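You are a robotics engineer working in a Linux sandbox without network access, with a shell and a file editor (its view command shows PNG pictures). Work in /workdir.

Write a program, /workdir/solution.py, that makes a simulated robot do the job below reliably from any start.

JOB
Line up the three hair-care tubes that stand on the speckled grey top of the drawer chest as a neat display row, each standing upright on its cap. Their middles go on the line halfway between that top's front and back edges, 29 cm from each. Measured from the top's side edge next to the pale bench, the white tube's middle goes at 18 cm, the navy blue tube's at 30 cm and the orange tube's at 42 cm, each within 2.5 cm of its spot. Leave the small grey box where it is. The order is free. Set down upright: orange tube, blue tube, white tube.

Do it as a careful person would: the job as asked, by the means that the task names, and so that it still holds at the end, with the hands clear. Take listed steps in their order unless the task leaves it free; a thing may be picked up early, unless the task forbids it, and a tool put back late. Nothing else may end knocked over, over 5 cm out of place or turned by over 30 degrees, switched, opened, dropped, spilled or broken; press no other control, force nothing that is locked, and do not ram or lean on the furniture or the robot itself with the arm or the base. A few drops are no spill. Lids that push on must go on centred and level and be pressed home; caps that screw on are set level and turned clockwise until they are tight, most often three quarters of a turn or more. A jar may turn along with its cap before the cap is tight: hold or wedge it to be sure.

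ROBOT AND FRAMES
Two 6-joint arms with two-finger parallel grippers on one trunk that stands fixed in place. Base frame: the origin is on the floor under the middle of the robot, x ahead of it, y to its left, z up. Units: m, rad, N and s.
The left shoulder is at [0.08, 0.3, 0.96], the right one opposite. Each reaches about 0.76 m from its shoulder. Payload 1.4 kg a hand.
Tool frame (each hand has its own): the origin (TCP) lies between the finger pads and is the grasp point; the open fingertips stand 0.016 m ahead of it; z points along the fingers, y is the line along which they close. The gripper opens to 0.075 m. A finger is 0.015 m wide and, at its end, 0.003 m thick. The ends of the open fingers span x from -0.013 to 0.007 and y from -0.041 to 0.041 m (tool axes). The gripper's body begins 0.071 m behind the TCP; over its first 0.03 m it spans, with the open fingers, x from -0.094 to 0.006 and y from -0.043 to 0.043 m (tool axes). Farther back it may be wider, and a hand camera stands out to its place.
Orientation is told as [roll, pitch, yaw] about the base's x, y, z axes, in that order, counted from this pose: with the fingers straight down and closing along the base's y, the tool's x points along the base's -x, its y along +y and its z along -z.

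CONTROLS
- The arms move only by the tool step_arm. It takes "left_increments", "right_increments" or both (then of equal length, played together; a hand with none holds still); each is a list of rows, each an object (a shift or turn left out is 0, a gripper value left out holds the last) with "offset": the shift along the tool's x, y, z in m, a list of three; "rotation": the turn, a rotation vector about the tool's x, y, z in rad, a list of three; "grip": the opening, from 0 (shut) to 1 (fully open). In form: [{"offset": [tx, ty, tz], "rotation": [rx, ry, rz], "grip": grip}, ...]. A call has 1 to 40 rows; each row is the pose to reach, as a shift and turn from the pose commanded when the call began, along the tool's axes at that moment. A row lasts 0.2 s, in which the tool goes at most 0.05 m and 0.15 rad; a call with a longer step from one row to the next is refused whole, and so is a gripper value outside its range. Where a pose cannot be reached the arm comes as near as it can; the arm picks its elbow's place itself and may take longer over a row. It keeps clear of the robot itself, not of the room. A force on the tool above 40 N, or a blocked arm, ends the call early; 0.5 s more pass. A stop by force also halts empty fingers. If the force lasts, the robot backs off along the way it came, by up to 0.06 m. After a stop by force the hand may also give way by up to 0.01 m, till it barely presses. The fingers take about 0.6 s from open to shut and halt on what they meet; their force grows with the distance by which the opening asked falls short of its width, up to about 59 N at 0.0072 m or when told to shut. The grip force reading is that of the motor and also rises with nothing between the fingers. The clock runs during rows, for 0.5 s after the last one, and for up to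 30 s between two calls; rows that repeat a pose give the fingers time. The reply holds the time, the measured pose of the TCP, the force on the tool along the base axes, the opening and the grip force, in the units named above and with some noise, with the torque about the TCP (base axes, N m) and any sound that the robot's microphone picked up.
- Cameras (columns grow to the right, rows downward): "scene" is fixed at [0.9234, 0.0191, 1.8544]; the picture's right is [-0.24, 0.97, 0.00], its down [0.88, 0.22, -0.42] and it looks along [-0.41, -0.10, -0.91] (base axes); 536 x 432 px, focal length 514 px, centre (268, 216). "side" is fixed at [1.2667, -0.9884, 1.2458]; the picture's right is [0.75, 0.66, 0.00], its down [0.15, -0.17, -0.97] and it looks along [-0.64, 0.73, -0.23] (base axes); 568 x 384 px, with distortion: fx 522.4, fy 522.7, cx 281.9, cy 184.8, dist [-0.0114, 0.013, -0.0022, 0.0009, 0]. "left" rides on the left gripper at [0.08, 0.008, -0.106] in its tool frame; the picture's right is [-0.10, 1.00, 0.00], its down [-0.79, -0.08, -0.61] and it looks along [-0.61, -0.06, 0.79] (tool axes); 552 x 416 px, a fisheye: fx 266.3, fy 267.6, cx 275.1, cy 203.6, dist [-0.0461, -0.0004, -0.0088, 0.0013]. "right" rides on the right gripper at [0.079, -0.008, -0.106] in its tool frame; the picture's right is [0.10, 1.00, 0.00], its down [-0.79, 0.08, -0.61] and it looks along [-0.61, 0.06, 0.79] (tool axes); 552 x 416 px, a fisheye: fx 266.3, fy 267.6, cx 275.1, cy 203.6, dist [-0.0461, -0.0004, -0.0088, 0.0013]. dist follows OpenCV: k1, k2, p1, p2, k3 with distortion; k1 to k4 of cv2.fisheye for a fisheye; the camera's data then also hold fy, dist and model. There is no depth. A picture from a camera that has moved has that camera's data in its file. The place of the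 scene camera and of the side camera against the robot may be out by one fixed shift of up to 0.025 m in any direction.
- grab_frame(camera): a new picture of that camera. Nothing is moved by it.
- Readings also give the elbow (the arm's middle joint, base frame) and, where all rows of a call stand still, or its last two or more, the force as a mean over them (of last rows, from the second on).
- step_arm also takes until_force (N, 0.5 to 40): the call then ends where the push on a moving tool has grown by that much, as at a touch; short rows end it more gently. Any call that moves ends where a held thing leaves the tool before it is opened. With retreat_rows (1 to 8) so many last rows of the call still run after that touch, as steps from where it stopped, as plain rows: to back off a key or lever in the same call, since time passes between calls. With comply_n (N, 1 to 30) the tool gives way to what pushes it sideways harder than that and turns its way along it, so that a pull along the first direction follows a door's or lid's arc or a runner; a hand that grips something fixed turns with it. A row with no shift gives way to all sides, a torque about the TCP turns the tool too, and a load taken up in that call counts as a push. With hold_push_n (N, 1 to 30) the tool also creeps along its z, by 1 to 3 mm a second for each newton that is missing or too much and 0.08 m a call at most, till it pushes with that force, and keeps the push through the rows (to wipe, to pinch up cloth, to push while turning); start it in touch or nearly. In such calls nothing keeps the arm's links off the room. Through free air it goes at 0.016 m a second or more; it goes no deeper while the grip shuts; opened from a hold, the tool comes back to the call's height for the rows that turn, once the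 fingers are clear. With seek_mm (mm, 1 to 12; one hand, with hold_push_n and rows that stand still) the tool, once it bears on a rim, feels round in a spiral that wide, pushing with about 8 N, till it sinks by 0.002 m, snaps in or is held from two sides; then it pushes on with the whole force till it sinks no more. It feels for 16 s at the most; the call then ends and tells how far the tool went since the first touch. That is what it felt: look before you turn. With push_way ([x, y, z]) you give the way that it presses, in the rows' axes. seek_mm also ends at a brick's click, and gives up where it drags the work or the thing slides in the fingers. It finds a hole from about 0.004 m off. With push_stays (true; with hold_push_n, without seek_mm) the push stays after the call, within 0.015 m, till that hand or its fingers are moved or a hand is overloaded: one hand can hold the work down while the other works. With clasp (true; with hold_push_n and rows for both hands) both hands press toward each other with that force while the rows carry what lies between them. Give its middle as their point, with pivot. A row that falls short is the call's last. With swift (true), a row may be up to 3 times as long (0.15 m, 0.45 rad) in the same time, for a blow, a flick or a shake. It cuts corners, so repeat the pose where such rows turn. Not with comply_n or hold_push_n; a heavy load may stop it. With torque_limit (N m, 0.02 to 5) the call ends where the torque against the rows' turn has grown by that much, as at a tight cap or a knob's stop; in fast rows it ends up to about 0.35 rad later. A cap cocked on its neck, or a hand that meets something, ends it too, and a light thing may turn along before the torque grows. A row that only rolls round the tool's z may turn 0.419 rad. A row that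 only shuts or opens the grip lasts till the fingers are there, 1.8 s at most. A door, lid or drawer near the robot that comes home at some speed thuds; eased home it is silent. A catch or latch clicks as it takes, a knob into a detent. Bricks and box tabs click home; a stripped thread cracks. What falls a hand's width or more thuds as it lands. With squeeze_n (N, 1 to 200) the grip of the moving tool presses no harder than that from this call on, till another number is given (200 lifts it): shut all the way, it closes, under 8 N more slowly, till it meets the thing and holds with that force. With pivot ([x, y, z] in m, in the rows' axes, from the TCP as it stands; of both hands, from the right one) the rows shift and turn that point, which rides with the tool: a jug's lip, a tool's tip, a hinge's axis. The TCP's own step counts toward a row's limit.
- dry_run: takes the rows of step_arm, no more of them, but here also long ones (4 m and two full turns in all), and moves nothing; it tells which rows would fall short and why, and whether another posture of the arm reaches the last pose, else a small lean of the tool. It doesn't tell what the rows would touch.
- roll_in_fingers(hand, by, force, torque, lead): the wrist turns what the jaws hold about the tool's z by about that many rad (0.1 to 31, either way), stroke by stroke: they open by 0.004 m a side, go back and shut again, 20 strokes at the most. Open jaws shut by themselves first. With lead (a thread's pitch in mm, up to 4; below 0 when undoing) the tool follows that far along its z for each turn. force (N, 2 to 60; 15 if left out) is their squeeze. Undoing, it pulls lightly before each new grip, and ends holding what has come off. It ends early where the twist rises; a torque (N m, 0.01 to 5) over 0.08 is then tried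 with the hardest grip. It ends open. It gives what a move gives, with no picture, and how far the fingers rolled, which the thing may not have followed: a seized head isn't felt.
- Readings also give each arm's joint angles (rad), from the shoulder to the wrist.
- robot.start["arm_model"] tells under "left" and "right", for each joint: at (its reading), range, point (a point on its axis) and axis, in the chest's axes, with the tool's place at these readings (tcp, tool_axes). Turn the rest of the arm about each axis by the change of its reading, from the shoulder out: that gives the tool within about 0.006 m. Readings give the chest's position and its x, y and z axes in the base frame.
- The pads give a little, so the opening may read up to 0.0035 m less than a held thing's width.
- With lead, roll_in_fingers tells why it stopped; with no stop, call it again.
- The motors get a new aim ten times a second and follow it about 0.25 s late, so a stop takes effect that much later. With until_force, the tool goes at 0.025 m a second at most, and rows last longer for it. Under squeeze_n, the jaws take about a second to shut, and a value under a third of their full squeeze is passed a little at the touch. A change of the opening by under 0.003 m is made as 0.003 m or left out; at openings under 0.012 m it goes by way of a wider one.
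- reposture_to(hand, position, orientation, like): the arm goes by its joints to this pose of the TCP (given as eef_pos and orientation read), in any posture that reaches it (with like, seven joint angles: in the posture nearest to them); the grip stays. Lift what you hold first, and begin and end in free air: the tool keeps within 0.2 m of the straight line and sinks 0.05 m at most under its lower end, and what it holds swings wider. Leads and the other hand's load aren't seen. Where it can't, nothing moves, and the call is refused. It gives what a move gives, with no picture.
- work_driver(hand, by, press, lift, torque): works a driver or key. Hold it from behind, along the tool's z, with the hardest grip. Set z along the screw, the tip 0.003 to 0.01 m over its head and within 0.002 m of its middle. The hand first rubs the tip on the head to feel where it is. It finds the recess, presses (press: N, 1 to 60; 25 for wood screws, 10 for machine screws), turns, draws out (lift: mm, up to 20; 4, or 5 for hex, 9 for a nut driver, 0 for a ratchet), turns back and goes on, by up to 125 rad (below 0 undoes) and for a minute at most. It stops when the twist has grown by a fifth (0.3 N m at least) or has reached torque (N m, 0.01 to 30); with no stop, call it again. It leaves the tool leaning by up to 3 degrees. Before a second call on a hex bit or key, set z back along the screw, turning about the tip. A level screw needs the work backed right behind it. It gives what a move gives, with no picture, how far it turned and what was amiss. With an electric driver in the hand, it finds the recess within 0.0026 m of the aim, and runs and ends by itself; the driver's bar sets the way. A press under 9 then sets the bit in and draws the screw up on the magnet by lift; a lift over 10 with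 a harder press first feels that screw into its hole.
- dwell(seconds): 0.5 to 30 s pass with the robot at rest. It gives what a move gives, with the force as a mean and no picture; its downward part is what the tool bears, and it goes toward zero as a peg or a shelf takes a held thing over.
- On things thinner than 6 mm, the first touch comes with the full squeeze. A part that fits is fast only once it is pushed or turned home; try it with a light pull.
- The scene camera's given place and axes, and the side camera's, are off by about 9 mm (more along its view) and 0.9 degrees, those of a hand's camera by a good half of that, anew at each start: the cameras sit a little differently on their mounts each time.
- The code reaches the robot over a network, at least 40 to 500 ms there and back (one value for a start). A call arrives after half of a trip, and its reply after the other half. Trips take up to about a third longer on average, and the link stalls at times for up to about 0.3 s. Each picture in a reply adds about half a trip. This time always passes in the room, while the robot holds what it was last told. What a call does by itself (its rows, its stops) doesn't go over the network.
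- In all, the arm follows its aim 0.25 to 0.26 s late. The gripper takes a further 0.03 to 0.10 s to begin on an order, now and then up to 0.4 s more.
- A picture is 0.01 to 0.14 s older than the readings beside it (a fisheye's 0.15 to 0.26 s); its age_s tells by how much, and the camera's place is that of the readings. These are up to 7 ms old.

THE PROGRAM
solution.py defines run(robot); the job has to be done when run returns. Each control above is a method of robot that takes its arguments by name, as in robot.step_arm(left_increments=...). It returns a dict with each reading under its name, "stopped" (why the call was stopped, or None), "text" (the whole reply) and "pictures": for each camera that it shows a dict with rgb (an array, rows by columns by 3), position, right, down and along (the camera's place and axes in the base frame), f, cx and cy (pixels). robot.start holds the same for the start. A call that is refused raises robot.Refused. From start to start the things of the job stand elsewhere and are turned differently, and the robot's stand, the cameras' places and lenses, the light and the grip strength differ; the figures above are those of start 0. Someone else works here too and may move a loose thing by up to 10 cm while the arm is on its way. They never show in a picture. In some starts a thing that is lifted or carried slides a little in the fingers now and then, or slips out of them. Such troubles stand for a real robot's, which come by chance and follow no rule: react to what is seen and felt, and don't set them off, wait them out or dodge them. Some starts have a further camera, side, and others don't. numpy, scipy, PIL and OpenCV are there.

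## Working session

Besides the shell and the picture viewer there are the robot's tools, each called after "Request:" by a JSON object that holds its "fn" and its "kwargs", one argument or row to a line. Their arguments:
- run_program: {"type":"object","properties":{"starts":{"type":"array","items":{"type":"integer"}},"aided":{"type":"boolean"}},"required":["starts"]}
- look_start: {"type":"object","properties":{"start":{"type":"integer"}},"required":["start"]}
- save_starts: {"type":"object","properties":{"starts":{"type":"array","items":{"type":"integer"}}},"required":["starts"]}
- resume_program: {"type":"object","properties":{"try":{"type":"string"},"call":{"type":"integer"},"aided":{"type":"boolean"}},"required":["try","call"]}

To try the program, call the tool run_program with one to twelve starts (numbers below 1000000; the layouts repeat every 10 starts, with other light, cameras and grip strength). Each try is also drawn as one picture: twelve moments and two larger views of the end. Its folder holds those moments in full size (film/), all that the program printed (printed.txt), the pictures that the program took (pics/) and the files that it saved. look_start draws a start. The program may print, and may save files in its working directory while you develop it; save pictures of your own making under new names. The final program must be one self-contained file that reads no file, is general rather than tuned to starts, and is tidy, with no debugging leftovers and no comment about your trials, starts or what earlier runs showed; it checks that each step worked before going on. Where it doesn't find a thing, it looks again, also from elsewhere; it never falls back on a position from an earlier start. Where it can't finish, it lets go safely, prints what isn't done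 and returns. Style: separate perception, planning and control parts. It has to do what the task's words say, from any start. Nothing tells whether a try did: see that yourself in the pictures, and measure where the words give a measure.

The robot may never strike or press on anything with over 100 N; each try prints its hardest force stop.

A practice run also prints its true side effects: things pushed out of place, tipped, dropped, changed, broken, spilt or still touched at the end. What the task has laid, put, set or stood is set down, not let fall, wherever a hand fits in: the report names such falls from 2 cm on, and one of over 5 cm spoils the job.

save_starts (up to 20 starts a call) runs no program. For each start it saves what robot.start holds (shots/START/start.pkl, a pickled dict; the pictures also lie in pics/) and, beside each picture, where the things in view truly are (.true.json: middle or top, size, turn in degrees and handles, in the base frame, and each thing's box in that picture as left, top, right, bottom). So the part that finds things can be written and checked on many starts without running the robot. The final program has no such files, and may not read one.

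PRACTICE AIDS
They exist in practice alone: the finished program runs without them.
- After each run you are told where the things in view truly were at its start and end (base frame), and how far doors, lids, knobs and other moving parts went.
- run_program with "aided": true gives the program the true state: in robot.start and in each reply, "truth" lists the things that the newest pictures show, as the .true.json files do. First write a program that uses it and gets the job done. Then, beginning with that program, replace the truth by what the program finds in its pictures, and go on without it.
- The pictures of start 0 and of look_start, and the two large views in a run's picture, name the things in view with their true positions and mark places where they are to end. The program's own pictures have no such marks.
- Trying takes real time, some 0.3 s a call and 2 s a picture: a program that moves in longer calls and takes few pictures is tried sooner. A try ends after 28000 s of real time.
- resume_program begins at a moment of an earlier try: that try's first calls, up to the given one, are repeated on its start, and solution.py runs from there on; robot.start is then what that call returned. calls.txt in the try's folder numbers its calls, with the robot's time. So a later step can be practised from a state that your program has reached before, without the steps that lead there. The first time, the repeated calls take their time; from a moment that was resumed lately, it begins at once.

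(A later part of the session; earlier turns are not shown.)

```bash
cd /workdir; cat src/b*.py
```

```text
# ----------------------------------------------------------------------------------------------------------
# Perception
# ----------------------------------------------------------------------------------------------------------


class View:
    """One picture with its lens and the camera's pose."""

    def __init__(self, picture):
        self.rgb = picture["rgb"].astype(np.float32)
        self.pose = Pose(np.array(picture["position"]), Rotation.from_matrix(
            np.array([picture["right"], picture["down"], picture["along"]]).T).as_matrix())
        self.focal = np.array([picture["f"], picture.get("fy", picture["f"])])
        self.centre = np.array([picture["cx"], picture["cy"]]) - 0.5
        self.fisheye = picture.get("model") == "fisheye"
        self.dist = np.array(picture.get("dist", np.zeros(5)))
        self.size = np.array(self.rgb.shape[1::-1])

    def project(self, points):
        """Columns and rows of points."""
        local = (points - self.pose.place) @ self.pose.axes
        flat, depth = local[..., :2], local[..., 2]
        if self.fisheye:
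            radius = np.maximum(np.hypot(flat[..., 0], flat[..., 1]), 1e-9)
            angle = np.arctan2(radius, depth)
            scale = angle * np.polyval(np.r_[self.dist[::-1], 1.0], angle**2) / radius
        else:
            scale = 1 / np.maximum(depth, 1e-3)
            square = np.minimum((flat**2).sum(-1) * scale**2, 2.0)
            scale = scale * np.polyval(np.r_[self.dist[[4, 1, 0]], 1.0], square)
        return flat * scale[..., None] * self.focal + self.centre

    def shows(self, pixels, margin=2):
        return ((pixels >= margin) & (pixels <= self.size - 1 - margin)).all(-1)

    def hull(self, points):
        """A mask of the pixels that a cloud of points covers."""
        pixels, mask = self.project(points), np.zeros(self.rgb.shape[:2], np.uint8)
        pixels = pixels[self.shows(pixels, margin=-20)].round().astype(np.int32)
        if len(pixels):
            cv2.fillConvexPoly(mask, cv2.convexHull(pixels), 1)
        return cv2.dilate(mask, np.ones((3, 3))) > 0

    def relative_to(self, grey):
        return ((blur(self.rgb, 0.6) + 1) / grey).astype(np.float32)


def sample(image, pixels):
    """An image's values at pixels of any shape; its border goes on outside of it."""
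    grid = pixels.reshape(pixels.shape[0], -1, 2).astype(np.float32)
    values = cv2.remap(image, grid, None, cv2.INTER_LINEAR, borderMode=cv2.BORDER_REPLICATE)
    return values.reshape(pixels.shape[:-1] + image.shape[2:])


def blur(image, sigma):
    return cv2.GaussianBlur(image, (0, 0), sigma)


def climb(score, start, spread, rounds=14, count=96):
    """The parameters with the best score near a start, by a shrinking random search, and that score."""
    random = np.random.default_rng(0)
    spread = np.asarray(spread, float)
    mean, cover = np.zeros(len(spread)), np.eye(len(spread))
    for _ in range(rounds):
        tries = mean + random.standard_normal((count, len(spread))) @ np.linalg.cholesky(cover).T
        tries[0] = mean
        best = tries[np.argsort(-score(start + tries * spread))[:count // 8]]
        cover = 0.25 * cover + 0.75 * (best - mean).T @ (best - mean) / len(best)
        mean = best.mean(0)
    found = start + mean * spread
    return found, float(score(found[None])[0])


class TopFinder:
    """Finds the top's edges where its speckle ends. Only changes of brightness along an edge count as
    speckle, so that the edge itself and straight lines beside it do not."""
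    CELL = 0.004
    AHEAD = np.array([0.62, 0.0, TOP_HEIGHT])

    def __init__(self, view):
        self.view = view
        grey = view.rgb.mean(-1)
        around = cv2.medianBlur(grey.astype(np.uint8), 31)
        self.maps = blur(np.dstack([np.log(grey + 40), np.log((around + 10.0) / (grey + 10))]).astype(np.float32), 0.7)
        light, _, shown = self.look(self.AHEAD + self.grid(0.2))
        self.grain = np.median(cv2.blur(np.abs(np.diff(light, append=0)), (11, 3))[shown])

    def grid(self, half):
        return np.moveaxis(np.mgrid[-half:half:self.CELL, -half:half:self.CELL, :1], 0, -1)[:, :, 0]

    def look(self, points):
        """Brightness, darkness against the surroundings, and visibility at points."""
        pixels = self.view.project(points)
        return (*np.moveaxis(sample(self.maps, pixels), -1, 0), self.view.shows(pixels))

    def speckle(self, change, dark):
        """From 0 to 1: how much a stretch looks like the top, rather than smooth or like a dark groove."""
        return np.clip(2.2 * change / self.grain - 0.75, 0.0, 1.0) * np.clip(1.6 - dark / 0.12, 0.0, 1.0)

    def outline(self):
        """Rough x, y, z and yaw of the best speckled rectangle before the robot, from bird's-eye views."""
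        grid, best = self.grid(0.62), (-np.inf, None)
        half = round((TOP_DEPTH + TOP_WIDTH) / 4 / self.CELL)
        for yaw in np.radians(np.arange(-45, 45, 2.5)):
            places = Pose(self.AHEAD, about_z(yaw)).apply(grid)
            light, dark, shown = self.look(places)
            total = np.zeros_like(light)
            for flip in np.asarray, np.transpose:
                speckle = self.speckle(*(cv2.blur(part, (11, 3)) for part in (np.abs(np.diff(flip(light), append=0)), flip(dark))))
                known = cv2.erode(flip(shown).astype(np.uint8), np.ones((9, 13)), borderValue=0)
                total += flip(cv2.blur(known * (2 * speckle - 1), (2 * half, 2 * half)))
                for way in -1, 1:
                    step = known * (np.roll(speckle, 2 * way, 0) - np.roll(speckle, -2 * way, 0))
                    line = cv2.blur(step, (2 * half, 1)) / np.sqrt(cv2.blur(known * 1.0, (2 * half, 1)) + 0.05)
                    on_edge = np.roll(cv2.dilate(line, np.ones((3, 1))), -way * half, 0)
                    within = cv2.dilate(line, np.ones((2 * half - 15, 1)))
                    total += flip(on_edge - within)
            total[np.abs(grid).max(-1) > 0.3] = -np.inf
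            k = np.unravel_index(total.argmax(), total.shape)
            best = max(best, (total[k], (*places[k], yaw)))
        return np.array(best[1])

    def strips(self, tops, offsets):
        """Brightness, speckle and visibility on lines beside the edges of tops, by top, edge, offset and piece."""
        outward = direction(np.radians([0, 90, 180, 270]))[:, None, None, None]
        half = np.array([TOP_DEPTH, TOP_WIDTH, TOP_DEPTH, TOP_WIDTH])[:, None, None, None, None] / 2
        along = np.arange(-70, 70).reshape(10, 14, 1) * self.CELL
        local = outward * (half + np.reshape(offsets, (-1, 1, 1, 1))) + np.cross(UP, outward) * along
        points = tops[:, None, :3] + local.reshape(-1, 3) @ np.swapaxes(about_z(tops[:, 3]), 1, 2)
        light, dark, shown = (values.reshape((len(tops),) + local.shape[:-1]) for values in self.look(points))
        return light.mean(-1), self.speckle(np.abs(np.diff(light)).mean(-1), dark.mean(-1)), shown.all((2, 4))

    def evidence(self, tops):
        light, speckle, shown = self.strips(tops, [-0.005, -0.002, 0.002, 0.005])
        inside, outside = speckle[:, :, :2].mean(2), speckle[:, :, 2:].mean(2)
        step = np.sqrt(np.abs(light[:, :, 1] - light[:, :, 2]) + 0.01) - 0.1
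        return ((inside - outside + 3 * step * speckle[:, :, 0]) * shown).mean(-1)

    def bench_side(self, top):
        """The quarter turns that bring y to the open side, across from the speckled top that adjoins."""
        _, speckle, shown = self.strips(top[None], np.linspace(0.05, 0.15, 8))
        adjoining = ((np.median(speckle, 2) - 0.5) * shown).sum(-1)[0]
        return int(adjoining.argmax()) - 3

    def score(self, tops):
        return self.evidence(tops).sum(-1) - 0.05 * ((tops[:, 2] - TOP_HEIGHT) / 0.02)**2

    def rescaled(self, top):
        """Tries each height that the camera's error allows, with each shift across either pair of edges."""
        shifts, camera, tops = np.arange(-0.021, 0.0215, 0.002), self.view.pose.place, []
        for height in TOP_HEIGHT + np.arange(-0.044, 0.045, 0.004):
            centre = camera + (top[:3] - camera) * (height - camera[2]) / (top[2] - camera[2])
            axes = about_z(top[3])[:, :2]
            evidence = self.evidence(np.c_[centre + np.outer(shifts, axes.sum(1)), np.full(len(shifts), top[3])])
            best = [shifts[evidence[:, first::2].sum(1).argmax()] for first in (0, 1)]
            tops.append(np.r_[centre + axes @ best, top[3]])
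        return tops[self.score(np.array(tops)).argmax()]

    def find(self):
        """The top's pose, with y toward the pale bench; None if its edges are not clear."""
        top = self.outline()
        top[3] += self.bench_side(top) * np.pi / 2
        top, _ = climb(self.score, top, [0.008, 0.008, 0.012, 0.015], rounds=9, count=64)
        top, _ = climb(self.score, self.rescaled(top), [0.001, 0.001, 0.002, 0.003], rounds=5, count=64)
        evidence = self.evidence(top[None])[0]
        return Pose(top[:3], about_z(top[3])) if min(evidence[::2].sum(), evidence[1::2].sum()) > 0.6 else None


TOP_POINTS = np.mgrid[-0.5:0.5:45j, -0.5:0.5:45j, :1].reshape(3, -1).T * [TOP_DEPTH, TOP_WIDTH, 0]


def top_grey(view, top, smooth):
    """The top's own colour at each pixel: a robust fit of a constant, or of a smooth quadratic."""
    pixels = np.mgrid[:view.size[0], :view.size[1]].T
    u, v = np.moveaxis(pixels / view.size - 0.5, -1, 0)
    terms = np.dstack([np.ones_like(u)] + ([u, v, u * u, u * v, v * v] if smooth else []))
    lit = (view.rgb.mean(-1) > 15) & (pixels % 4 == 0).all(-1)
    used = lit & view.hull(top.apply(0.93 * TOP_POINTS))
    used = used if used.sum() > 100 else lit
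    colours = np.log(blur(view.rgb, 1.5)[used] + 1)
    fitted = np.median(colours, 0)
    for scale in 0.25, 0.15, 0.08, 0.08:
        weight = 1 / (1 + ((colours - fitted)**2).sum(-1, keepdims=True) / (3 * scale**2))
        factors = np.linalg.lstsq(weight * terms[used], weight * colours, rcond=None)[0]
        fitted = terms[used] @ factors
    return np.exp(np.clip(terms @ factors, fitted.min(0), fitted.max(0)))


def tint(colour, softness, light_weight):
    """Colours relative to the top's as two bounded hue coordinates and a bounded brightness."""
    red, green, blue = np.moveaxis(colour, -1, 0)
    total = red + green + blue + 0.3
    hue = np.stack([(red - green) / 1.414, (2 * blue - red - green) / 2.449], -1) / total[..., None]
    hue /= np.sqrt((hue**2).sum(-1, keepdims=True) + softness**2)
    return np.concatenate([hue, light_weight * np.tanh(np.log(total / 3.3) / 0.35)[..., None]], -1).astype(np.float32)


@dataclass(frozen=True)
class Skin:
    """A thing's surface as small patches: their middles, their areas as outward vectors, and their colours."""
    points: np.ndarray
    areas: np.ndarray
    colours: np.ndarray


def tube_skin(make, rows, columns, up_to=None):
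    lower = np.linspace(0, BAND_HEIGHT, 2 * max(1, rows // 6) + 1)
    heights = np.r_[lower, np.linspace(BAND_HEIGHT, up_to or make.length, rows + 1)[1:]][:, None]
    corners = make.surface(heights, np.linspace(0, 2 * np.pi, columns + 1))
    areas = np.cross(corners[1:, 1:] - corners[:-1, :-1], corners[1:, :-1] - corners[:-1, 1:]) / 2
    points = (corners[1:, 1:] + corners[:-1, :-1] + corners[1:, :-1] + corners[:-1, 1:]).reshape(-1, 3) / 4
    x, y, z = points.T
    along = (z - BAND_HEIGHT) / (make.length - BAND_HEIGHT)
    parts = [(z < BAND_HEIGHT / 2, make.cap), (z < BAND_HEIGHT, make.band),
             ((y < 0) & (np.hypot(x / 0.022, (along - 0.45) / 0.275) < 1), make.label),
             ((y < 0) & (np.hypot(x / 0.016, (along - 0.795) / 0.07) < 1), make.band),
             ((y > 0) & (np.abs(x) < 0.0205) & (along > 0.02) & (along < 0.91), make.label)]
    colours = np.select([where[:, None] for where, _ in parts], [np.array(COLOURS[name]) for _, name in parts],
                        np.array(COLOURS[make.body]))
    return Skin(points, areas.reshape(-1, 3), colours)


def box_skin(cells):
    steps = (np.arange(cells) + 0.5) / cells - 0.5
    face = np.stack(np.broadcast_arrays(steps[:, None], steps, 0.5), -1).reshape(-1, 3)
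    faces = [(side * np.roll(face, k, 1), side * np.roll(UP, k)) for k in range(3) for side in (1, -1)]
    points = np.vstack([(patches + UP / 2) * BOX_SIZE for patches, _ in faces])
    areas = np.repeat([normal * BOX_SIZE.prod() / BOX_SIZE for _, normal in faces], cells**2, 0) / cells**2
    return Skin(points, areas, np.tile(COLOURS["blue grey"], (len(points), 1)))


@dataclass(frozen=True)
class Model:
    """How a thing is matched: its skins, its ways to rest with the yaws to try, and the settings of its tint."""
    fine: Skin
    rough: Skin
    postures: tuple
    style: tuple


MODELS = {name: Model(tube_skin(make, 24, 28), tube_skin(make, 7, 8),
                      ((STANDING, 6), (LYING[0], 16), (LYING[1], 16)), (0.05, 0.5)) for name, make in MAKES.items()}
MODELS["grey box"] = Model(box_skin(10), box_skin(3), ((STANDING, 3),), (0.02, 0.0))


@dataclass(frozen=True)
class Match:
    """Likeness is near 1 where a thing is seen and near 0 where it is not; the score also grows with its size."""
    pose: Pose
    score: float
    likeness: float


class Matcher:
    """Rates poses of a thing by how much of a picture's colours its skin explains."""

    def __init__(self, view, colours, style):
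        self.view, self.style = view, style
        self.tints = {0.0: tint(colours, *style)}

    def rate(self, skin, places, axes, sigma=0.0):
        """Score and likeness of each pose, in the picture blurred by sigma."""
        if sigma not in self.tints:
            self.tints[sigma] = blur(self.tints[0.0], sigma)
        camera = ((self.view.pose.place - places)[:, None] @ axes)[:, 0]
        facing = np.maximum(camera @ skin.areas.T - (skin.points * skin.areas).sum(-1), 0)
        square = (camera**2).sum(-1)[:, None] - 2 * camera @ skin.points.T + (skin.points**2).sum(-1)
        pixel_count = facing / (square * np.sqrt(square)) * self.view.focal.prod()
        pixels = self.view.project(places[:, None] + skin.points @ np.swapaxes(axes, 1, 2))
        seen, expected = sample(self.tints[sigma], pixels), tint(skin.colours, *self.style)
        whole_power = pixel_count @ (expected**2).sum(-1) + 1e-9
        pixel_count *= self.view.shows(pixels, margin=0)
        expected_power = np.maximum(pixel_count @ (expected**2).sum(-1), 0.3 * whole_power)
        seen_power = np.maximum((pixel_count * (seen**2).sum(-1)).sum(-1), 0.4 * expected_power)
        strength = (pixel_count * (seen * expected).sum(-1)).sum(-1) / np.sqrt(expected_power)
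        likeness = strength / np.sqrt(seen_power)
        return strength * likeness**2, likeness

    def match(self, skin, pose):
        score, likeness = self.rate(skin, pose.place[None], pose.axes[None])
        return Match(pose, float(score[0]), float(likeness[0]))


class TopSearch:
    """Finds things that rest on the top in one picture. What has been found is painted out for the next."""
    FAINT, CLEAR, SURE = 0.5, 0.66, 0.73

    def __init__(self, view, top):
        self.view, self.top = view, top
        self.colours = view.relative_to(top_grey(view, top, smooth=True))
        self.on_top = view.hull(top.apply(TOP_POINTS))[..., None]

    def resting(self, posture, spots):
        """Places and axes of a thing at spots (x, y, yaw)."""
        spin = about_z(spots[:, 2])
        return spots * [1, 1, 0] + self.top.place[2] * UP + spin @ posture.place, spin @ posture.axes

    def refine(self, matcher, model, posture, spot):
        for sigma, spread in (2.0, [0.005, 0.005, 0.15]), (0.0, [0.002, 0.002, 0.08]):
            spot, _ = climb(lambda spots: matcher.rate(model.fine, *self.resting(posture, spots), sigma)[0],
                            spot, spread, rounds=5, count=40)
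        places, axes = self.resting(posture, spot[None])
        return matcher.match(model.fine, Pose(places[0], axes[0]))

    def anywhere(self, matcher, model, posture, turns):
        """The best match of a posture, out of several peaks of a rough search of the whole top."""
        grid = self.top.apply(np.mgrid[-0.29:0.29:0.013, -0.30:0.30:0.013, :1].reshape(3, -1).T)[:, :2]
        layers = [np.c_[grid, np.full(len(grid), yaw)] for yaw in np.arange(turns) * 2 * np.pi / turns]
        scores = np.concatenate([matcher.rate(model.rough, *self.resting(posture, spots), 2.0)[0] for spots in layers])
        spots, matches = np.vstack(layers), []
        for _ in range(4):
            peak = spots[scores.argmax()]
            scores[np.linalg.norm(spots[:, :2] - peak[:2], axis=1) < 0.04] = -np.inf
            near = np.mgrid[-0.012:0.013:0.006, -0.012:0.013:0.006, :2 * np.pi:np.pi / 12].reshape(3, -1).T + peak
            spot = near[matcher.rate(model.fine, *self.resting(posture, near), 2.0)[0].argmax()]
            matches.append(self.refine(matcher, model, posture, spot))
            if matches[-1].likeness > self.SURE:
                break
        return max(matches, key=lambda match: match.score)

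    def matcher(self, name, posture):
        """Only a standing tube can show against what lies beyond the top."""
        tall = name in MAKES and posture is STANDING
        return Matcher(self.view, self.colours if tall else np.where(self.on_top, self.colours, 1), MODELS[name].style)

    def find(self, name, expected, quick):
        """A thing's pose, or None. A faint match will do where the thing is expected; elsewhere it must be clear.
        Only a quick search stops at the expected place, as a lying tube can pass for a standing one."""
        model, matches = MODELS[name], []
        if expected:
            posture = posture_of(expected)
            near = self.refine(self.matcher(name, posture), model, posture, spot_of(expected))
            if quick and near.likeness > self.SURE:
                return near.pose
            matches = [near] if near.likeness > self.FAINT else []
        others = (self.anywhere(self.matcher(name, posture), model, posture, turns) for posture, turns in model.postures)
        matches += [match for match in others if match.likeness > self.CLEAR]
        return max(matches, key=lambda match: match.score).pose if matches else None

    def paint_out(self, name, pose):
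        self.colours[self.view.hull(pose.apply(MODELS[name].fine.points))] = 1


LOWER_HALF = 0.095


def finger_outline():
    """Points on the outline of the open fingers as the hand camera sees it, and the way out of the finger at each."""
    outer = [(0.007, 0.0388, 0.013), (0.007, 0.0433, -0.015), (0.007, 0.0574, -0.048), (0.007, 0.0605, -0.058)]
    inner = [(-0.006, 0.0375, 0.013), (-0.0215, 0.0375, -0.0085), (-0.037, 0.0375, -0.030)]
    lines = [np.linspace(line[:-1], line[1:], 8, endpoint=False).reshape(-1, 3) for line in (outer, inner)]
    points, outward = np.vstack(lines), np.repeat([[0, 1, 0], [0, -1, 0]], [len(line) for line in lines], 0)
    return np.vstack([points, points * [1, -1, 1]]), np.vstack([outward, -outward])


def mount_error(view, tool):
    """How far the open fingers lie from where the camera's given place puts them, along the tool's axes."""
    light = np.log(blur(view.rgb.mean(-1), 0.8) + 8)
    points, outward = finger_outline()

    def contrast(shifts, gap):
        outside, inside = (sample(light, view.project(tool.apply(points + way * outward + shifts[:, None])))
                           for way in (gap, -gap))
        return np.tanh((outside - inside) / 0.5).mean(-1) - 0.004 * ((shifts / 0.005)**2).sum(-1)

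    shift, _ = climb(lambda shifts: contrast(shifts, 0.003), np.zeros(3), [0.006] * 3, rounds=8)
    return climb(lambda shifts: contrast(shifts, 0.0007), shift, [0.0015] * 3, rounds=8)[0]


class CloseFit:
    """Fits the lower half of a tube, which the gripper neither hides nor shades, to a hand camera's picture."""
    SKINS = {name: tube_skin(make, 30, 32, up_to=LOWER_HALF) for name, make in MAKES.items()}

    def __init__(self, view, grey, name):
        self.view, self.make, self.skin = view, MAKES[name], self.SKINS[name]
        colours = view.relative_to(grey)
        self.matcher = Matcher(view, colours, (0.08, 0.0))
        slope = cv2.Sobel(blur(np.log(colours + 0.1), 0.8), cv2.CV_32F, 1, 0) / 8
        self.edges = np.tanh(np.linalg.norm(slope, axis=-1) / 0.12)

    def outline(self, places, axes):
        """How strong the picture's edges are along both sides of the tube."""
        heights = np.linspace(0.003, LOWER_HALF, 24)
        wide, thick = self.make.section(heights)
        camera = ((self.view.pose.place - places)[:, None] @ axes)
        u, v = camera[..., 0] / wide, camera[..., 1] / thick
        aside = np.arccos(1 / np.maximum(np.hypot(u, v), 1))
        sides = np.hstack([self.make.surface(heights, np.arctan2(v, u) + way * aside) for way in (-1, 1)])
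        return sample(self.edges, self.view.project(places[:, None] + sides @ np.swapaxes(axes, 1, 2))).mean(-1)

    def fit(self, guess, doubt):
        """The match near a guess. The doubt is a shift and a turn about the grip: ahead, to the left and along."""
        pivot, doubt = guess.apply(GRIP_HEIGHT * UP), np.array(doubt)
        left = unit(np.cross(guess.axes[:, 2], pivot - self.view.pose.place))
        frame = np.c_[np.cross(left, guess.axes[:, 2]), left, guess.axes[:, 2]]

        def poses(changes):
            axes = turn(changes[:, 3:] @ frame.T) @ guess.axes
            return pivot + changes[:, :3] @ frame.T - GRIP_HEIGHT * axes[..., 2], axes

        def score(changes, sigma, edge_weight=0.0):
            colour = np.log(np.maximum(self.matcher.rate(self.skin, *poses(changes), sigma)[0], 0) + 1)
            return 40 * (colour + edge_weight * self.outline(*poses(changes))) - 0.5 * ((changes / doubt)**2).sum(-1)

        tries = np.random.default_rng(0).uniform(-2.3, 2.3, (400, 6)) * doubt * [1, 1, 1, 0.3, 0.3, 1]
        change = tries[score(tries, 5.0).argmax()]
        change, _ = climb(lambda changes: score(changes, 2.5), change, np.minimum(doubt, [0.01] * 3 + [0.2] * 3), 8, 64)
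        change, _ = climb(lambda changes: score(changes, 1.0, 1.5), change, np.minimum(doubt, [0.002] * 3 + [0.025, 0.025, 0.1]), 10)
        places, axes = poses(change[None])
        return self.matcher.match(self.skin, Pose(places[0], axes[0]))

    def fit_either_face(self, guess, doubt):
        turned = guess @ Pose(np.zeros(3), about_z(np.pi))
        return max(self.fit(guess, doubt), self.fit(turned, doubt), key=lambda match: match.score)


class Eyes:
    """Takes the pictures and keeps the cameras' corrections."""

    def __init__(self, robot):
        self.robot = robot
        self.scene_shift = np.zeros(3)
        self.mounts = {side: tool_pose(robot.start, side).inverse() @ View(robot.start["pictures"][side]).pose
                       for side in SIDES}
        self.corrections = {side: [] for side in SIDES}

    def grab(self, camera):
        return View(self.robot.grab_frame(camera=camera)["pictures"][camera])

    def find_top(self):
        """An empty layout, or None. The top's height shows by how much the scene camera's is out."""
        top = TopFinder(self.grab("scene")).find()
        if top is None:
            return None
        self.scene_shift = (TOP_HEIGHT - top.place[2]) * UP
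        return Layout(top.shifted(self.scene_shift), {})

    def register(self, layout, shift):
        """Corrects the scene camera's place, and with it the layout."""
        self.scene_shift = self.scene_shift + shift
        return layout.shifted(shift)

    def find_things(self, view, layout, hidden=None, quick=False):
        search, found = TopSearch(view, layout.top), {}
        if hidden:
            search.paint_out(hidden, layout.things[hidden])
        for name in MODELS:
            pose = name != hidden and search.find(name, layout.things.get(name), quick)
            if pose:
                found[name] = pose
                search.paint_out(name, pose)
        return found

    def survey(self, layout, hidden=None, quick=False):
        """The layout from a new scene picture; what does not show stays where it was last."""
        view = self.grab("scene")
        view.pose = view.pose.shifted(self.scene_shift)
        found = self.find_things(view, layout, hidden, quick)
        return Layout(layout.top, {**layout.things, **found}, frozenset(found))

    def fill_in(self, layout, side):
        """Adds what only a hand's camera shows, placed against the nearest thing that both cameras show."""
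        found = self.find_things(self.grab(side), layout)
        for name in found.keys() - layout.seen:
            nearest = min(found.keys() & layout.seen, default=None,
                          key=lambda other: flat_distance(found[other].place, found[name].place))
            shift = layout.things[nearest].place - found[nearest].place if nearest else np.zeros(3)
            layout = replace(layout.with_thing(name, found[name].shifted(shift)), seen=layout.seen | {name})
        return layout

    def close_up(self, side, name, top, fingers_open):
        """A hand camera's picture, ready for fitting a tube, and the tool's pose at that time."""
        view = self.grab(side)
        tool = view.pose @ self.mounts[side].inverse()
        if fingers_open:
            self.corrections[side].append([mount_error(view, tool), top_grey(view, top, smooth=False)[0, 0]])
        error, grey = np.median(self.corrections[side], 0)
        view.pose = view.pose.shifted(-tool.axes @ error)
        return CloseFit(view, grey, name), tool
```

```bash
cd /workdir; cat dev/stub.py; echo ------; cat dev/stub_topple.py; echo -----; cat dev/plan.txt; echo ----; cat dev/summ.py; echo ----; cat dev/faults.py; echo; cat dev/stub_faults.py
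```

```text
import sys
sys.path.insert(0,'/workdir/dev')
import core as S, aid
def run(robot):
    rec=aid.Recorder(S,robot); aid.spy(S,rec)
    try: S.run(rec)
    finally: rec.save()
------
import sys,os
sys.path.insert(0,'/workdir/dev')
import core as S, aid, faults
PLAN=eval(open('/workdir/dev/plan.txt').read())
def run(robot):
    rec=aid.Recorder(S,robot); 
    T={t['name']:t for t in robot.start['truth']}
    key=round(T['orange conditioner tube']['centre'][1]*1e3),round(T['orange conditioner tube']['centre'][0]*1e3)
    k=[(-18,500),(-94,500),(134,550),(-30,431),(-38,500),(20,432),(-30,455),(130,500),(-87,500),(12,550)].index(key)
    print(PLAN[k]); faults.inject(S,rec,*PLAN[k]); aid.spy(S,rec)
    try: S.run(rec)
    finally: rec.save()
-----
{0:('topple_90',5),1:('topple_0',6),2:('topple_-90',1),3:('topple_0',1),4:('topple_180',5),5:('topple_0',1),6:('topple_90',1),7:('topple_0',1),8:('topple_-60',4),9:('topple_120',5)}
----
import sys,glob,pickle,numpy as np
sys.path.insert(0,'/workdir/dev')
import core as S, aid
from events import hp
for d in sorted(sum((glob.glob(a) for a in sys.argv[1:]),[]),key=lambda d:int(d.split('start')[1])):
    L=pickle.load(open(d+'/log.pkl','rb')); T={}; top=None; tilt={}; drops=[]; lifts=[]; prev=None; brush=[]
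    for e in L:
        new=aid.true_tubes(S,e['truth']); old=dict(T); T.update(new)
        for t in e['truth']:
            if 'supply chest worktop' in t['name']: top=np.array(t['top'])
        for n,t in new.items():
            tilt[n]=max(tilt.get(n,0),np.degrees(t.tilt))
            near=[h for h in S.SIDES if np.linalg.norm(hp(e['reading'],h).place-t.apply([0,0,.09]))<.04]
            held=near and e['reading'][near[0]+'_width']<.07
            if e['tags'][:1]==['open'] and near: drops.append(f"{(old[n].place[2]-.87)*1e3:.0f}/{np.degrees(old[n].tilt):.0f}")
            elif held and 'hover' in e['tags']: lifts.append((t.place[2]-.87)*1e3)
            elif not held and n in old and (np.linalg.norm(t.place-old[n].place)>.002 or t.tilt>.02): brush.append(f"{e['n']}:{n[0]}{np.linalg.norm(t.place-old[n].place)*1e3:.0f}mm{np.degrees(t.tilt):.0f}deg")
    miss=[round(1e3*S.flat_distance(T[n].place,top+[0,.3-S.SPOT_FROM_BENCH_EDGE[n],0])) for n in S.MAKES]
    print(d[5:],'miss',miss,'maxtilt',[round(tilt[n]) for n in S.MAKES],'release z/tilt',' '.join(drops),'lift',np.percentile(lifts,[0,50,100]).round().astype(int),brush or '')
----
"""Development only: faults made by the test harness, to exercise the program's recovery."""
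import sys,numpy as np
from dataclasses import replace
def stack():
    fr=sys._getframe(1); out=[]
    while fr: out.append(fr.f_code.co_name); fr=fr.f_back
    return out
def inject(S,rec,kind,nth=3):
    state={'n':0}
    real=rec.__getattr__('step_arm')
    if kind in('drop','stop'):
        def step_arm(**kw):
            key=next(k for k in kw if 'increments' in k); rows=kw[key]
            if 'bring' in stack() and len(rows)>=4:
                state['n']+=1
                if state['n']==nth:
                    rec.text.append('## FAULT '+kind); rows=[dict(r) for r in rows]
                    if kind=='drop': rows[1]['grip']=1.0; r=real(**{key:rows[:3]})
                    else: r=real(**{key:rows[:2]})
                    return dict(r,stopped='made up by the harness')
            return real(**kw)
        rec.step_arm=step_arm
    if kind.startswith('topple'):
        phi=np.radians(float(kind.split('_')[1]))
        def step_arm(**kw):
            key=next(k for k in kw if 'increments' in k); rows=kw[key]; side=key.split('_')[0]
            if 'bring' in stack() and len(rows)>=4:
                state['n']+=1
                if state['n']==nth:
                    rec.text.append('## FAULT '+kind); P=S.tool_pose(rec.last,side); h=S.stance_of(P)[3]
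                    ax=np.cross(S.UP,S.direction(h+phi)); foot=P.place-.09*S.UP; rows=[]
                    for a in np.linspace(0,.42,6)[1:]:
                        R=S.turn(ax*a); d=P.inverse()@S.Pose(foot+R@(P.place-foot),R@P.axes); rows.append({'offset':d.place.tolist(),'rotation':S.turn_vector(d.axes).tolist()})
                    rows+=[dict(rows[-1],grip=1.0)]*3
                    return dict(real(**{key:rows}),stopped='made up by the harness')
            return real(**kw)
        rec.step_arm=step_arm
    if kind in('moved','moved_late','moved_other'):
        f=S.Eyes.survey
        def survey(self,layout,hidden=None,quick=False):
            r=f(self,layout,hidden,quick); st=stack()
            if kind=='moved' and 'look' in st and state['n']<1 or kind=='moved_late' and state['n']<3:
                state['n']+=1; rec.text.append('## FAULT '+kind)
                return replace(r,things={n:p.shifted(np.array([.02,.07,0]) if n in S.MAKES else 0) for n,p in r.things.items()})
            if kind=='moved_other' and hidden:
                state['n']+=1
                if state['n']==nth:
                    rec.text.append('## FAULT '+kind); n=next(n for n in r.seen if n in S.MAKES)
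                    return r.with_thing(n,r.things[n].shifted([.03,0,0]))
            return r
        S.Eyes.survey=survey
    if kind.startswith('hide'):
        f=S.Eyes.survey; name=kind.split('_')[1]+' tube'
        def survey(self,layout,hidden=None,quick=False):
            r=f(self,layout,hidden,quick); old={name:layout.things[name]} if name in layout.things else {}
            return S.Layout(r.top,{**{n:p for n,p in r.things.items() if n!=name},**old},r.seen-{name})
        S.Eyes.survey=survey

import sys,os
sys.path.insert(0,'/workdir/dev')
import core as S, aid, faults
PLAN={0:('drop',2),1:('stop',2),2:('moved_other',2),3:('drop',1),4:('moved',1),5:('moved_late',1),6:('stop',2),7:('hide_white',1),8:('hide_navy',1),9:('hide_orange',1)}
def run(robot):
    rec=aid.Recorder(S,robot); 
    T={t['name']:t for t in robot.start['truth']}
    key=round(T['orange conditioner tube']['centre'][1]*1e3),round(T['orange conditioner tube']['centre'][0]*1e3)
    k=[(-18,500),(-94,500),(134,550),(-30,431),(-38,500),(20,432),(-30,455),(130,500),(-87,500),(12,550)].index(key)
    print(PLAN[k]); faults.inject(S,rec,*PLAN[k]); aid.spy(S,rec)
    try: S.run(rec)
    finally: rec.save()
```

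```bash
cd /workdir; cat dev/aid.py; echo -----; cat runs/025_start24/printed.txt | head -60; ls runs/025_start24; sed -n 1,400p runs/025_start24/trace.txt | cut -c1-220 | sed -n 110,175p
```

```text
"""Development only: a recorder around the robot, and eyes that read the truth."""
import pickle, sys, numpy as np
LIDS={'orange':'conditioner flip lid','navy':'hair mask flip lid','white':'scalp cream flip lid'}
def true_tubes(S,things):
    by={t['name']:t for t in things}; out={}
    for t in things:
        if t['name'].endswith('tube'):
            n=t['name'].split()[0]; lid=by.get(LIDS[n]); c=np.array(t['centre']); half=S.MAKES[n+' tube'].length/2+.0035
            if lid is None: z=S.UP; x=S.direction(np.radians(t['yaw']))
            else: z=S.unit(c-np.array(lid['centre'])); x=np.array(lid['axis'])
            if t['tilt']==0: z=S.UP
            x=S.unit(x-z*(x@z))
            out[n+' tube']=S.Pose(c-z*(half+.0005),np.c_[x,np.cross(z,x),z])
    return out
class Recorder:
    def __init__(self,S,robot,verbose=True):
        self.S,self.robot,self.start,self.Refused=S,robot,robot.start,robot.Refused
        self.last=robot.start; self.truth=robot.start.get('truth'); self.log=[]; self.n=0; self.seen={}; self.verbose=verbose; self.text=[]; self.said=set()
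        S.print=lambda *a: self.say(*a)
    def say(self,*a):
        t=' '.join(map(str,a)); self.text.append('## '+t)
        if t.startswith('Done'): return
        if t not in self.said: print(t); self.said.add(t)
    def __getattr__(self,name):
        f=getattr(self.robot,name)
        def call(**kw):
            r=f(**kw); self.n+=1
            fr=sys._getframe(1); tags=[]
            while fr and len(tags)<8:
                tags.append(fr.f_code.co_name); fr=fr.f_back
            tags=[t for t in tags if t not in ('play','g','glide','do','run','<module>','call','<lambda>','<listcomp>','main','_run_code','_run_module_as_main')][:3]
            if r.get('truth'): self.truth=r['truth']
            if name!='grab_frame': self.last=r
            self.log.append(dict(n=self.n,call=name,tags=tags,kw={k:v for k,v in kw.items() if 'increments' not in k},
                 side=next((k.split('_')[0] for k in kw if 'increments' in k),None),
                 reading={k:v for k,v in self.last.items() if k not in ('pictures','truth','text','arm_model')},truth=self.truth,
                 pics={c:{k:v for k,v in p.items() if k!='rgb'} for c,p in r.get('pictures',{}).items()}))
            if self.verbose:
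                e=self.log[-1]; s=f"{self.n:3d} {self.last['clock']:6.1f} {'<'.join(tags):28s}"
                if e['side']:
                    h=e['side']; s+=f" {h[0]} {np.round(r[h+'_eef_pos'],3)} {np.round(np.degrees(r[h+'_orientation'])).astype(int)} w{r[h+'_width']*1e3:.1f} f{r[h+'_grasp_force']:.0f}"
                else: s+=' '+str(kw.get('camera',''))
                if r.get('stopped'): s+=' STOP '+str(r['stopped'])
                if 'sound' in r['text'] or 'heard' in r['text']: s+=' '+' '.join(l for l in r['text'].split('\n') if 'sound' in l or 'heard' in l)
                if self.truth:
                    for n,t in true_tubes(self.S,self.truth).items():
                        v=np.r_[np.round((t.place-[0,0,.87])*1e3),round(np.degrees(t.tilt)),[round(np.degrees(self.S.bearing(t.axes[:,2])))]*(t.tilt>.35)].astype(int)
                        if n not in self.seen or v.tolist()!=self.seen[n].tolist(): s+=f' | {n[0]} {v.tolist()}'
                        self.seen[n]=v
                    for t in self.truth:
                        if 'box' in t['name'] and 'hair' in t['name']:
                            if self.seen.get('box')!=t['centre']: s+=f" | box {t['centre']}"
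                            self.seen['box']=t['centre']
                self.text.append(s)
            return r
        return call
    def save(self):
        pickle.dump(self.log,open('log.pkl','wb')); open('trace.txt','w').write('\n'.join(self.text)+'\n')
class TrueEyes:
    def __init__(self,S,rec): self.S,self.rec=S,rec; self.top=None; self.tubes={}
    def survey(self,hands):
        S=self.S; self.rec.grab_frame(camera='scene'); cl=[]
        for t in self.rec.truth:
            if 'worktop' in t['name'] and 'supply chest' in t['name']: self.top=S.Pose(np.array(t['top']),np.eye(3))
            elif 'hair balm box' in t['name']: cl.append((*t['centre'][:2],.039,.998))
        self.tubes.update(true_tubes(S,self.rec.truth))
        return S.Layout(self.top,dict(self.tubes),np.array(cl).reshape(-1,4))
    def sight(self,hand,name,guess,held=False):
        self.rec.grab_frame(camera=hand.side)
        return true_tubes(self.S,self.rec.truth).get(name)
def spy(S,rec):
    """Notes what the program believes beside the trace."""
    def wrap(cls,name,note):
        f=getattr(cls,name)
        def g(self,*a,**k):
            r=f(self,*a,**k); rec.text.append('   '+note(self,r,*a,**k)); return r
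        setattr(cls,name,g)
    mm=lambda v:np.round(np.array(v)*1e3).astype(int).tolist()
    wrap(S.Eyes,'survey',lambda s,r,*a,**k:'saw '+' '.join(f"{n[0]}{mm(p.place[:2]-r.top.place[:2])}{'' if n in r.seen else '?'}{'' if S.is_standing(p) else 'L'}" for n,p in r.things.items())+f' top{mm(r.top.place[:2])}')
    wrap(S.CloseFit,'fit',lambda s,r,g,*a:f"fit q{r.likeness:.2f} foot{mm(r.pose.place-[0,0,.87])} d{mm(r.pose.place-g.place)} {'lean%s'%np.degrees(r.pose.axes[:2,2]).round(1).tolist() if S.is_standing(r.pose) else 'yaw%.0f tilt%.0f'%(np.degrees(S.bearing(r.pose.axes[:,2])),np.degrees(r.pose.tilt))}")
    wrap(S.Job,'sight',lambda s,r,h,*a:f"in hand {mm((r.apply([0,0,.09])-h.pose.place)@S.about_z(S.stance_of(h.pose)[3]))} lead{mm(h.lead)}")
    f0=S.Hand.glide
    def glide(self,want,step):
        before=self.pose; f0(self,want,step); rec.log[-1]['hand']=dict(before=(before.place,before.axes),want=(want.place,want.axes),lead=self.lead.copy(),error=self.error(),base=self.arm.base,holds=self.holds)
    S.Hand.glide=glide
    wrap(S.Planner,'next_move',lambda s,r,*a:'plan '+(f"{r.name} {r.side} {(r.path*[1e3,1e3,1e3,57.3,57.3]).round().astype(int).tolist()} {r.cost:.1f}" if r else 'none'))
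-----
('topple_180', 5)
Setback: the left hand was stopped: made up by the harness.
Setback: the navy tube is not in front of the left hand.
Not done: the navy tube stands 368 mm from its spot.
calls.txt
film
film.png
log.pkl
pics
printed.txt
solution.py
trace.txt
   saw o[-1, -122] n[-129, 68]L w[-109, -199] g[171, -9] top[621, 14]
 74  132.7 step_arm<approach<make       l [0.412 0.13  1.012] [ -1 -48 -30] w75.0 f0
 75  134.6 step_arm<approach<make       l [0.412 0.131 0.969] [ -1 -14 -31] w75.0 f0
 76  134.6 grab<survey<check_unmoved    scene
   saw o[-1, -122] n[-128, 69]?L w[-109, -199] g[171, -9] top[621, 14]
 77  134.6 grab<close_up<sight          left
   fit q0.96 foot[496, 78, 35] d[4, -4, 6] yaw149 tilt99
   fit q0.65 foot[497, 77, 34] d[5, -5, 5] yaw149 tilt99
   in hand [10, -1, -79] lead[0, 0, 8, 0, 0, 0]
 78  137.9 step_arm<take<make           l [0.423 0.125 0.944] [  0 -16 -31] w75.0 f0
 79  137.9 grab<close_up<sight          left
   fit q0.95 foot[495, 79, 33] d[-1, 1, 2] yaw149 tilt98
   in hand [-4, -2, -54] lead[2, 0, 7, 0, -4, 0]
 80  139.8 step_arm<take<make           l [0.422 0.125 0.943] [ -1 -16 -30] w75.0 f0
 81  140.6 step_arm<settle<take         l [0.424 0.121 0.942] [  0 -17 -31] w75.0 f0
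 82  142.1 step_arm<take<make           l [0.435 0.114 0.898] [  0 -17 -31] w75.0 f0
 83  142.1 grab<close_up<sight          left
   fit q0.90 foot[495, 77, 33] d[0, -2, 2] yaw148 tilt98
   in hand [-18, 2, -8] lead[4, -2, 3, 6, -9, -2]
 84  143.9 step_arm<take<make           l [0.434 0.114 0.893] [  0 -16 -32] w75.0 f0
 85  146.0 step_arm<shut<take           l [0.434 0.114 0.893] [  0 -16 -32] w49.9 f21 | n [491, 85, 29, 97, 148]
 86  146.0 grab<survey<check_unmoved    scene
   saw o[-1, -122] n[-128, 69]?L w[-109, -199] g[172, -9] top[621, 14]
 87  148.7 step_arm<bring<drag          l [0.434 0.115 0.893] [  0 -16 -48] w49.9 f21 | n [478, 70, 29, 96, 132]
 88  148.7 grab<survey<check_unmoved    scene
   saw o[-1, -122] n[-143, 58]?L w[-109, -199] g[172, -9] top[621, 14]
 89  151.4 step_arm<bring<drag          l [0.432 0.119 0.893] [  0 -16 -65] w49.9 f21 | n [460, 63, 29, 96, 115]
 90  151.4 grab<survey<check_unmoved    scene
   saw o[-1, -122] n[-161, 52]?L w[-109, -199] g[171, -9] top[621, 14]
 91  154.0 step_arm<bring<drag          l [0.429 0.125 0.893] [  0 -16 -83] w49.9 f22 | n [437, 65, 29, 96, 97]
 92  154.0 grab<survey<check_unmoved    scene
   saw o[-1, -122] n[-182, 51]?L w[-109, -199] g[172, -9] top[621, 14]
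 93  156.7 step_arm<bring<drag          l [0.427 0.13  0.893] [   0  -16 -100] w49.9 f21 | n [416, 69, 29, 96, 80]
 94  158.6 step_arm<open<let_go         l [0.427 0.13  0.893] [   0  -16 -100] w74.6 f0 | n [416, 69, 29, 97, 80]
 95  160.3 step_arm<clear<make          l [0.433 0.152 0.957] [ -1 -16 -99] w74.6 f0
 96  162.3 step_arm<clear<make          l [0.435 0.152 1.002] [ -1 -47 -76] w74.6 f0
 97  164.0 step_arm<travel<clear        l [0.433 0.155 1.169] [ -3 -69 -58] w74.6 f0
 98  164.0 grab<survey<look             scene
   saw o[-1, -122] n[-202, 50]L w[-110, -199] g[171, -8] top[621, 14]
 99  177.6 step_arm<travel<rest         l [0.331 0.302 1.18 ] [  1 -70  -2] w74.6 f0
100  177.6 grab<survey<look             scene
   saw o[-1, -122] n[-202, 50]L w[-109, -199] g[171, -9] top[621, 14]
   plan navy tube left [[433, 152, 894, 81, -27], [433, 152, 950, 45, 22], [433, 152, 960, 9, 70]] 3.4
101  190.1 step_arm<travel<approach     l [0.438 0.187 1.174] [  1 -69  22] w74.6 f0
102  190.1 grab<survey<check_unmoved    scene
   saw o[-1, -122] n[-202, 50]L w[-109, -199] g[171, -9] top[621, 14]
103  193.1 step_arm<approach<make       l [0.433 0.188 1.006] [  1 -31  45] w74.6 f0
104  196.2 step_arm<approach<make       l [0.434 0.188 0.965] [ 0 27 81] w74.6 f0
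105  196.2 grab<survey<check_unmoved    scene
   saw o[-1, -122] n[-202, 50]?L w[-109, -199] g[172, -9] top[621, 14]
106  196.2 grab<close_up<sight          left
   fit q0.97 foot[417, 76, 28] d[-1, 12, -1] yaw80 tilt97
   fit q0.74 foot[417, 76, 29] d[-1, 12, 0] yaw80 tilt98
   in hand [-25, -5, -78] lead[0, 0, 8, 0, 0, 0]
107  199.7 step_arm<take<make           l [0.433 0.187 0.936] [ 1 27 81] w74.6 f0
108  199.7 grab<close_up<sight          left
   fit q0.97 foot[416, 76, 29] d[-1, 1, 2] yaw80 tilt98
   in hand [-24, -4, -48] lead[2, 0, 7, 0, -5, 0]
109  201.6 step_arm<take<make           l [0.433 0.186 0.934] [ 1 27 81] w74.6 f0
110  203.1 step_arm<take<make           l [0.43  0.168 0.897] [ 0 27 80] w74.6 f0
111  203.1 grab<close_up<sight          left
   fit q0.96 foot[414, 73, 30] d[-2, -3, 2] yaw80 tilt98
   in hand [-8, -3, -9] lead[3, 0, 5, 0, -6, 0]
112  205.0 step_arm<take<make           l [0.429 0.164 0.895] [ 0 28 80] w74.6 f0
113  205.8 step_arm<settle<take         l [0.429 0.161 0.893] [ 0 28 80] w74.6 f0
114  207.5 step_arm<shut<take           l [0.429 0.16  0.892] [ 0 29 80] w57.0 f21
```

```bash
cd /workdir; sed -n 176,260p runs/025_start24/trace.txt | cut -c1-200; grep -n "^ *129\|^129\|^128\|^130" runs/025_start24/calls.txt | cut -c1-700
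```

```text
115  207.5 grab<close_up<sight          left
   fit q0.97 foot[413, 73, 32] d[0, 1, 4] yaw80 tilt99
   in hand [-1, -1, -4] lead[4, -2, 3, -4, -7, -1]
116  210.3 step_arm<bring<carry         l [0.428 0.165 0.91 ] [-1 28 80] w56.5 f26 | n [410, 72, 28, 88, 78]
117  210.3 grab<survey<check_unmoved    scene
   saw o[-1, -122] n[-202, 50]?L w[-110, -199] g[172, -9] top[621, 14]
118  213.9 step_arm<bring<carry         l [0.431 0.167 0.945] [-1  4 63] w56.5 f26 | n [392, 99, 26, 64, 61]
119  213.9 grab<survey<check_unmoved    scene
   saw o[-1, -122] n[-226, 63]?L w[-110, -199] g[172, -9] top[621, 14]
120  217.6 step_arm<bring<carry         l [0.432 0.166 0.964] [  1 -19  45] w56.5 f26 | n [386, 134, 17, 42, 40]
121  217.6 grab<survey<check_unmoved    scene
   saw o[-1, -122] n[-233, 93]?L w[-110, -199] g[172, -9] top[621, 14]
122  221.2 step_arm<bring<carry         l [0.43  0.163 0.972] [  0 -43  26] w56.3 f25 | n [397, 157, 8, 24, 19]
123  221.2 grab<survey<check_unmoved    scene | n [397, 157, 8, 24, 18]
   saw o[-1, -122] n[-216, 124]?L w[-109, -199] g[171, -9] top[621, 14]
124  224.8 step_arm<bring<carry         l [0.432 0.164 0.976] [  3 -67   6] w55.8 f22 | n [411, 169, 5, 13]
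125  224.8 grab<close_up<sight          left
   fit q0.95 foot[408, 161, 18] d[-22, -4, 3] lean[16.8, 0.8]
   in hand [4, -2, -3] lead[8, 0, 19, 0, -60, 0]
126  227.2 step_arm<bring<carry         l [0.441 0.166 0.978] [  4 -76   4] w55.8 f22 | n [433, 172, 5, 7]
127  228.6 step_arm<let_go<clear        l [0.444 0.165 0.975] [ -1 -78  10] w55.7 f21 | n [436, 169, 2, 6]
128  229.8 step_arm<let_go<clear        l [0.446 0.166 0.974] [ -4 -78  14] w55.5 f20
129  232.1 step_arm<open<let_go         l [0.446 0.167 0.975] [ -4 -79  14] w57.8 f1 | n [432, 168, 0, 1]
130  234.4 step_arm<clear<make          l [0.327 0.146 0.986] [  7 -77   2] w57.3 f13 | n [313, 153, 13, 4]
131  235.5 step_arm<clear<make          l [0.325 0.147 1.018] [  4 -73   5] w57.3 f13 | n [302, 152, 46, 6]
132  236.9 step_arm<travel<clear        l [0.317 0.15  1.159] [  2 -71   7] w57.3 f14 | n [289, 154, 189, 8]
133  238.0 step_arm<travel<clear        l [0.329 0.144 1.184] [ -1 -70  10] w57.3 f14 | n [299, 145, 215, 9]
134  239.7 step_arm<open<let_go         l [0.331 0.144 1.194] [ -6 -71  15] w75.0 f0 heard: thud, thud, thud | n [283, 315, -956, 0]
135  239.7 grab<survey<look             scene | n [285, 317, -957, 0]
   saw o[-1, -122] n[-182, 139]? w[-109, -199] g[171, -9] top[621, 14]
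136  253.2 step_arm<travel<rest         l [0.33  0.3   1.189] [ -6 -71   6] w75.0 f0 | n [286, 317, -957, 0]
137  253.2 grab<survey<look             scene
   saw o[-1, -122] n[-182, 139]? w[-109, -199] g[171, -9] top[621, 14]
138  267.6 step_arm<travel<look         l [0.331 0.299 1.144] [  0 -47 -44] w75.0 f0
139  267.6 grab<fill_in<look            left
140  282.0 step_arm<travel<rest         l [0.33  0.301 1.19 ] [ -5 -71   5] w75.0 f0
141  284.2 step_arm<travel<look         r [ 0.33  -0.301  1.138] [  0 -45  47] w75.0 f0
142  284.2 grab<fill_in<look            right
143  298.8 step_arm<travel<rest         r [ 0.33  -0.299  1.183] [  1 -70   0] w75.0 f0
   plan white tube right [[511, -185, 960, 16, 70], [546, 24, 960, 18, 70], [620, 134, 960, 40, 70]] 5.8
144  300.7 step_arm<travel<approach     r [ 0.405 -0.216  1.18 ] [  0 -69  15] w75.0 f0
145  300.7 grab<survey<check_unmoved    scene
   saw o[-1, -122] n[-182, 139]? w[-109, -199] g[172, -9] top[621, 14]
146  307.1 step_arm<approach<make       r [ 0.406 -0.216  1.045] [  0 -70  16] w75.0 f0
147  308.2 step_arm<approach<make       r [ 0.407 -0.215  1.011] [  0 -70  16] w75.0 f0
148  308.2 grab<survey<check_unmoved    scene
   saw o[-1, -122] n[-182, 139]? w[-109, -199] g[171, -9] top[621, 14]
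149  308.2 grab<close_up<sight          right
   fit q0.93 foot[507, -170, 13] d[-4, 15, 13] lean[1.3, -4.0]
   fit q0.94 foot[508, -170, 12] d[-3, 15, 12] lean[0.9, -4.3]
   in hand [110, 8, -39] lead[0, 0, 8, 0, 0, 0]
150  315.8 step_arm<take<make           r [ 0.466 -0.193  0.992] [ 11 -69   6] w75.0 f0
151  315.8 grab<close_up<sight          right
   fit q0.94 foot[504, -169, 13] d[-5, 7, 1] lean[0.9, -4.4]
   in hand [44, 5, -19] lead[1, 0, 6, 0, -5, 0]
152  317.6 step_arm<take<make           r [ 0.467 -0.192  0.994] [ 12 -70   5] w75.0 f0
153  318.5 step_arm<settle<take         r [ 0.466 -0.188  0.993] [ 14 -70   3] w75.0 f0
154  319.3 step_arm<settle<take         r [ 0.465 -0.189  0.989] [ 14 -70   3] w75.0 f0
155  320.8 step_arm<take<make           r [ 0.501 -0.176  0.968] [ 13 -69   4] w75.0 f0
156  320.8 grab<close_up<sight          right
   fit q0.94 foot[504, -170, 12] d[-2, 6, -1] lean[1.7, -4.9]
   in hand [5, -3, 4] lead[2, 2, 0, 5, -4, 2]
157  322.5 step_arm<take<make           r [ 0.506 -0.176  0.972] [ 15 -70   2] w75.0 f0
158  324.6 step_arm<shut<take           r [ 0.506 -0.176  0.973] [ 15 -70   2] w52.3 f21 | w [508, -174, 0, 1]
159  324.6 grab<close_up<sight          right
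   fit q0.94 foot[502, -167, 13] d[-4, 11, 1] lean[2.1, -5.7]
   in hand [0, 0, -1] lead[2, 2, 0, 5, -4, 2]
160  326.9 step_arm<bring<carry         r [ 0.505 -0.175  0.988] [ 15 -69   2] w52.3 f21 | w [506, -174, 14, 2]
161  326.9 grab<survey<check_unmoved    scene
   saw o[-1, -122] n[-182, 139]? w[-109, -199]? g[171, -9] top[619, 23]
162  333.4 step_arm<bring<carry         r [ 0.513 -0.125  0.996] [ 16 -70   2] w52.3 f20 | w [516, -125, 22, 1]
163  333.4 grab<survey<check_unmoved    scene
   saw o[-1, -122] n[-182, 139]? w[-101, -147]? g[171, -9] top[619, 23]
164  338.9 step_arm<bring<carry         r [ 0.522 -0.073  0.993] [ 15 -70   4] w52.2 f21 | w [525, -73, 19, 1]
165  338.9 grab<survey<check_unmoved    scene | w [525, -73, 20, 1]
   saw o[-1, -122] n[-182, 139]? w[-92, -95]? g[171, -9] top[619, 23]
166  344.1 step_arm<bring<carry         r [ 0.531 -0.019  0.991] [ 15 -70   4] w52.2 f21 | w [535, -21, 16, 0]
167  344.1 grab<survey<check_unmoved    scene
   saw o[-1, -122] n[-182, 139]? w[-84, -42]? g[172, -9] top[619, 23]
168  350.2 step_arm<bring<carry         r [0.541 0.033 0.99 ] [ 15 -70   5] w51.0 f22 | w [545, 30, 14, 1]
169  350.2 grab<survey<check_unmoved    scene
   saw o[-1, -122] n[-182, 139]? w[-75, 10]? g[172, -9] top[619, 23]
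170  350.2 grab<close_up<sight          right
   fit q0.93 foot[537, 40, 28] d[-1, -2, 0] lean[2.8, -4.7]
   in hand [2, 0, -2] lead[7, 0, 14, 0, -43, 0]
128:128 229.8 s step_arm
129:129 232.1 s step_arm
130:130 234.4 s step_arm
```

```bash
cd /workdir; grep -h "step_arm<open" runs/0{07,08,09,10,11,12,13,17,18,24,25}_*/trace.txt 2>/dev/null | grep -o " w[0-9.]*" | sort | uniq -c | sort -k2 -V | head -40; ls runs/022_start40; head -30 runs/022_start40/calls.txt | cut -c1-250
```

```text
      9  w
      1  w55.1
      1  w57.8
      4  w74.5
      4  w74.6
      2  w74.7
      5  w74.8
     22  w74.9
     15  w75.0
      8  w75.1
calls.txt
film
film.png
pics
printed.txt
solution.py
1 1.7 s step_arm
2 4.2 s step_arm
3 5.9 s step_arm
4 8.3 s step_arm
5 9.2 s step_arm
6 10.2 s step_arm
7 10.3 s grab_frame
8 12.3 s grab_frame
9 18.6 s step_arm
10 18.8 s grab_frame
11 21.7 s step_arm
12 21.9 s grab_frame
13 22.6 s grab_frame
14 25.8 s step_arm
15 26.0 s grab_frame
16 27.7 s step_arm
17 28.6 s step_arm
18 29.5 s step_arm
19 30.5 s step_arm
20 31.8 s step_arm
21 31.9 s grab_frame
22 33.7 s step_arm
23 36.0 s step_arm
24 36.2 s grab_frame
25 38.3 s step_arm
26 39.2 s step_arm
27 39.4 s grab_frame
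28 41.8 s step_arm
29 42.0 s grab_frame
30 44.2 s step_arm
```

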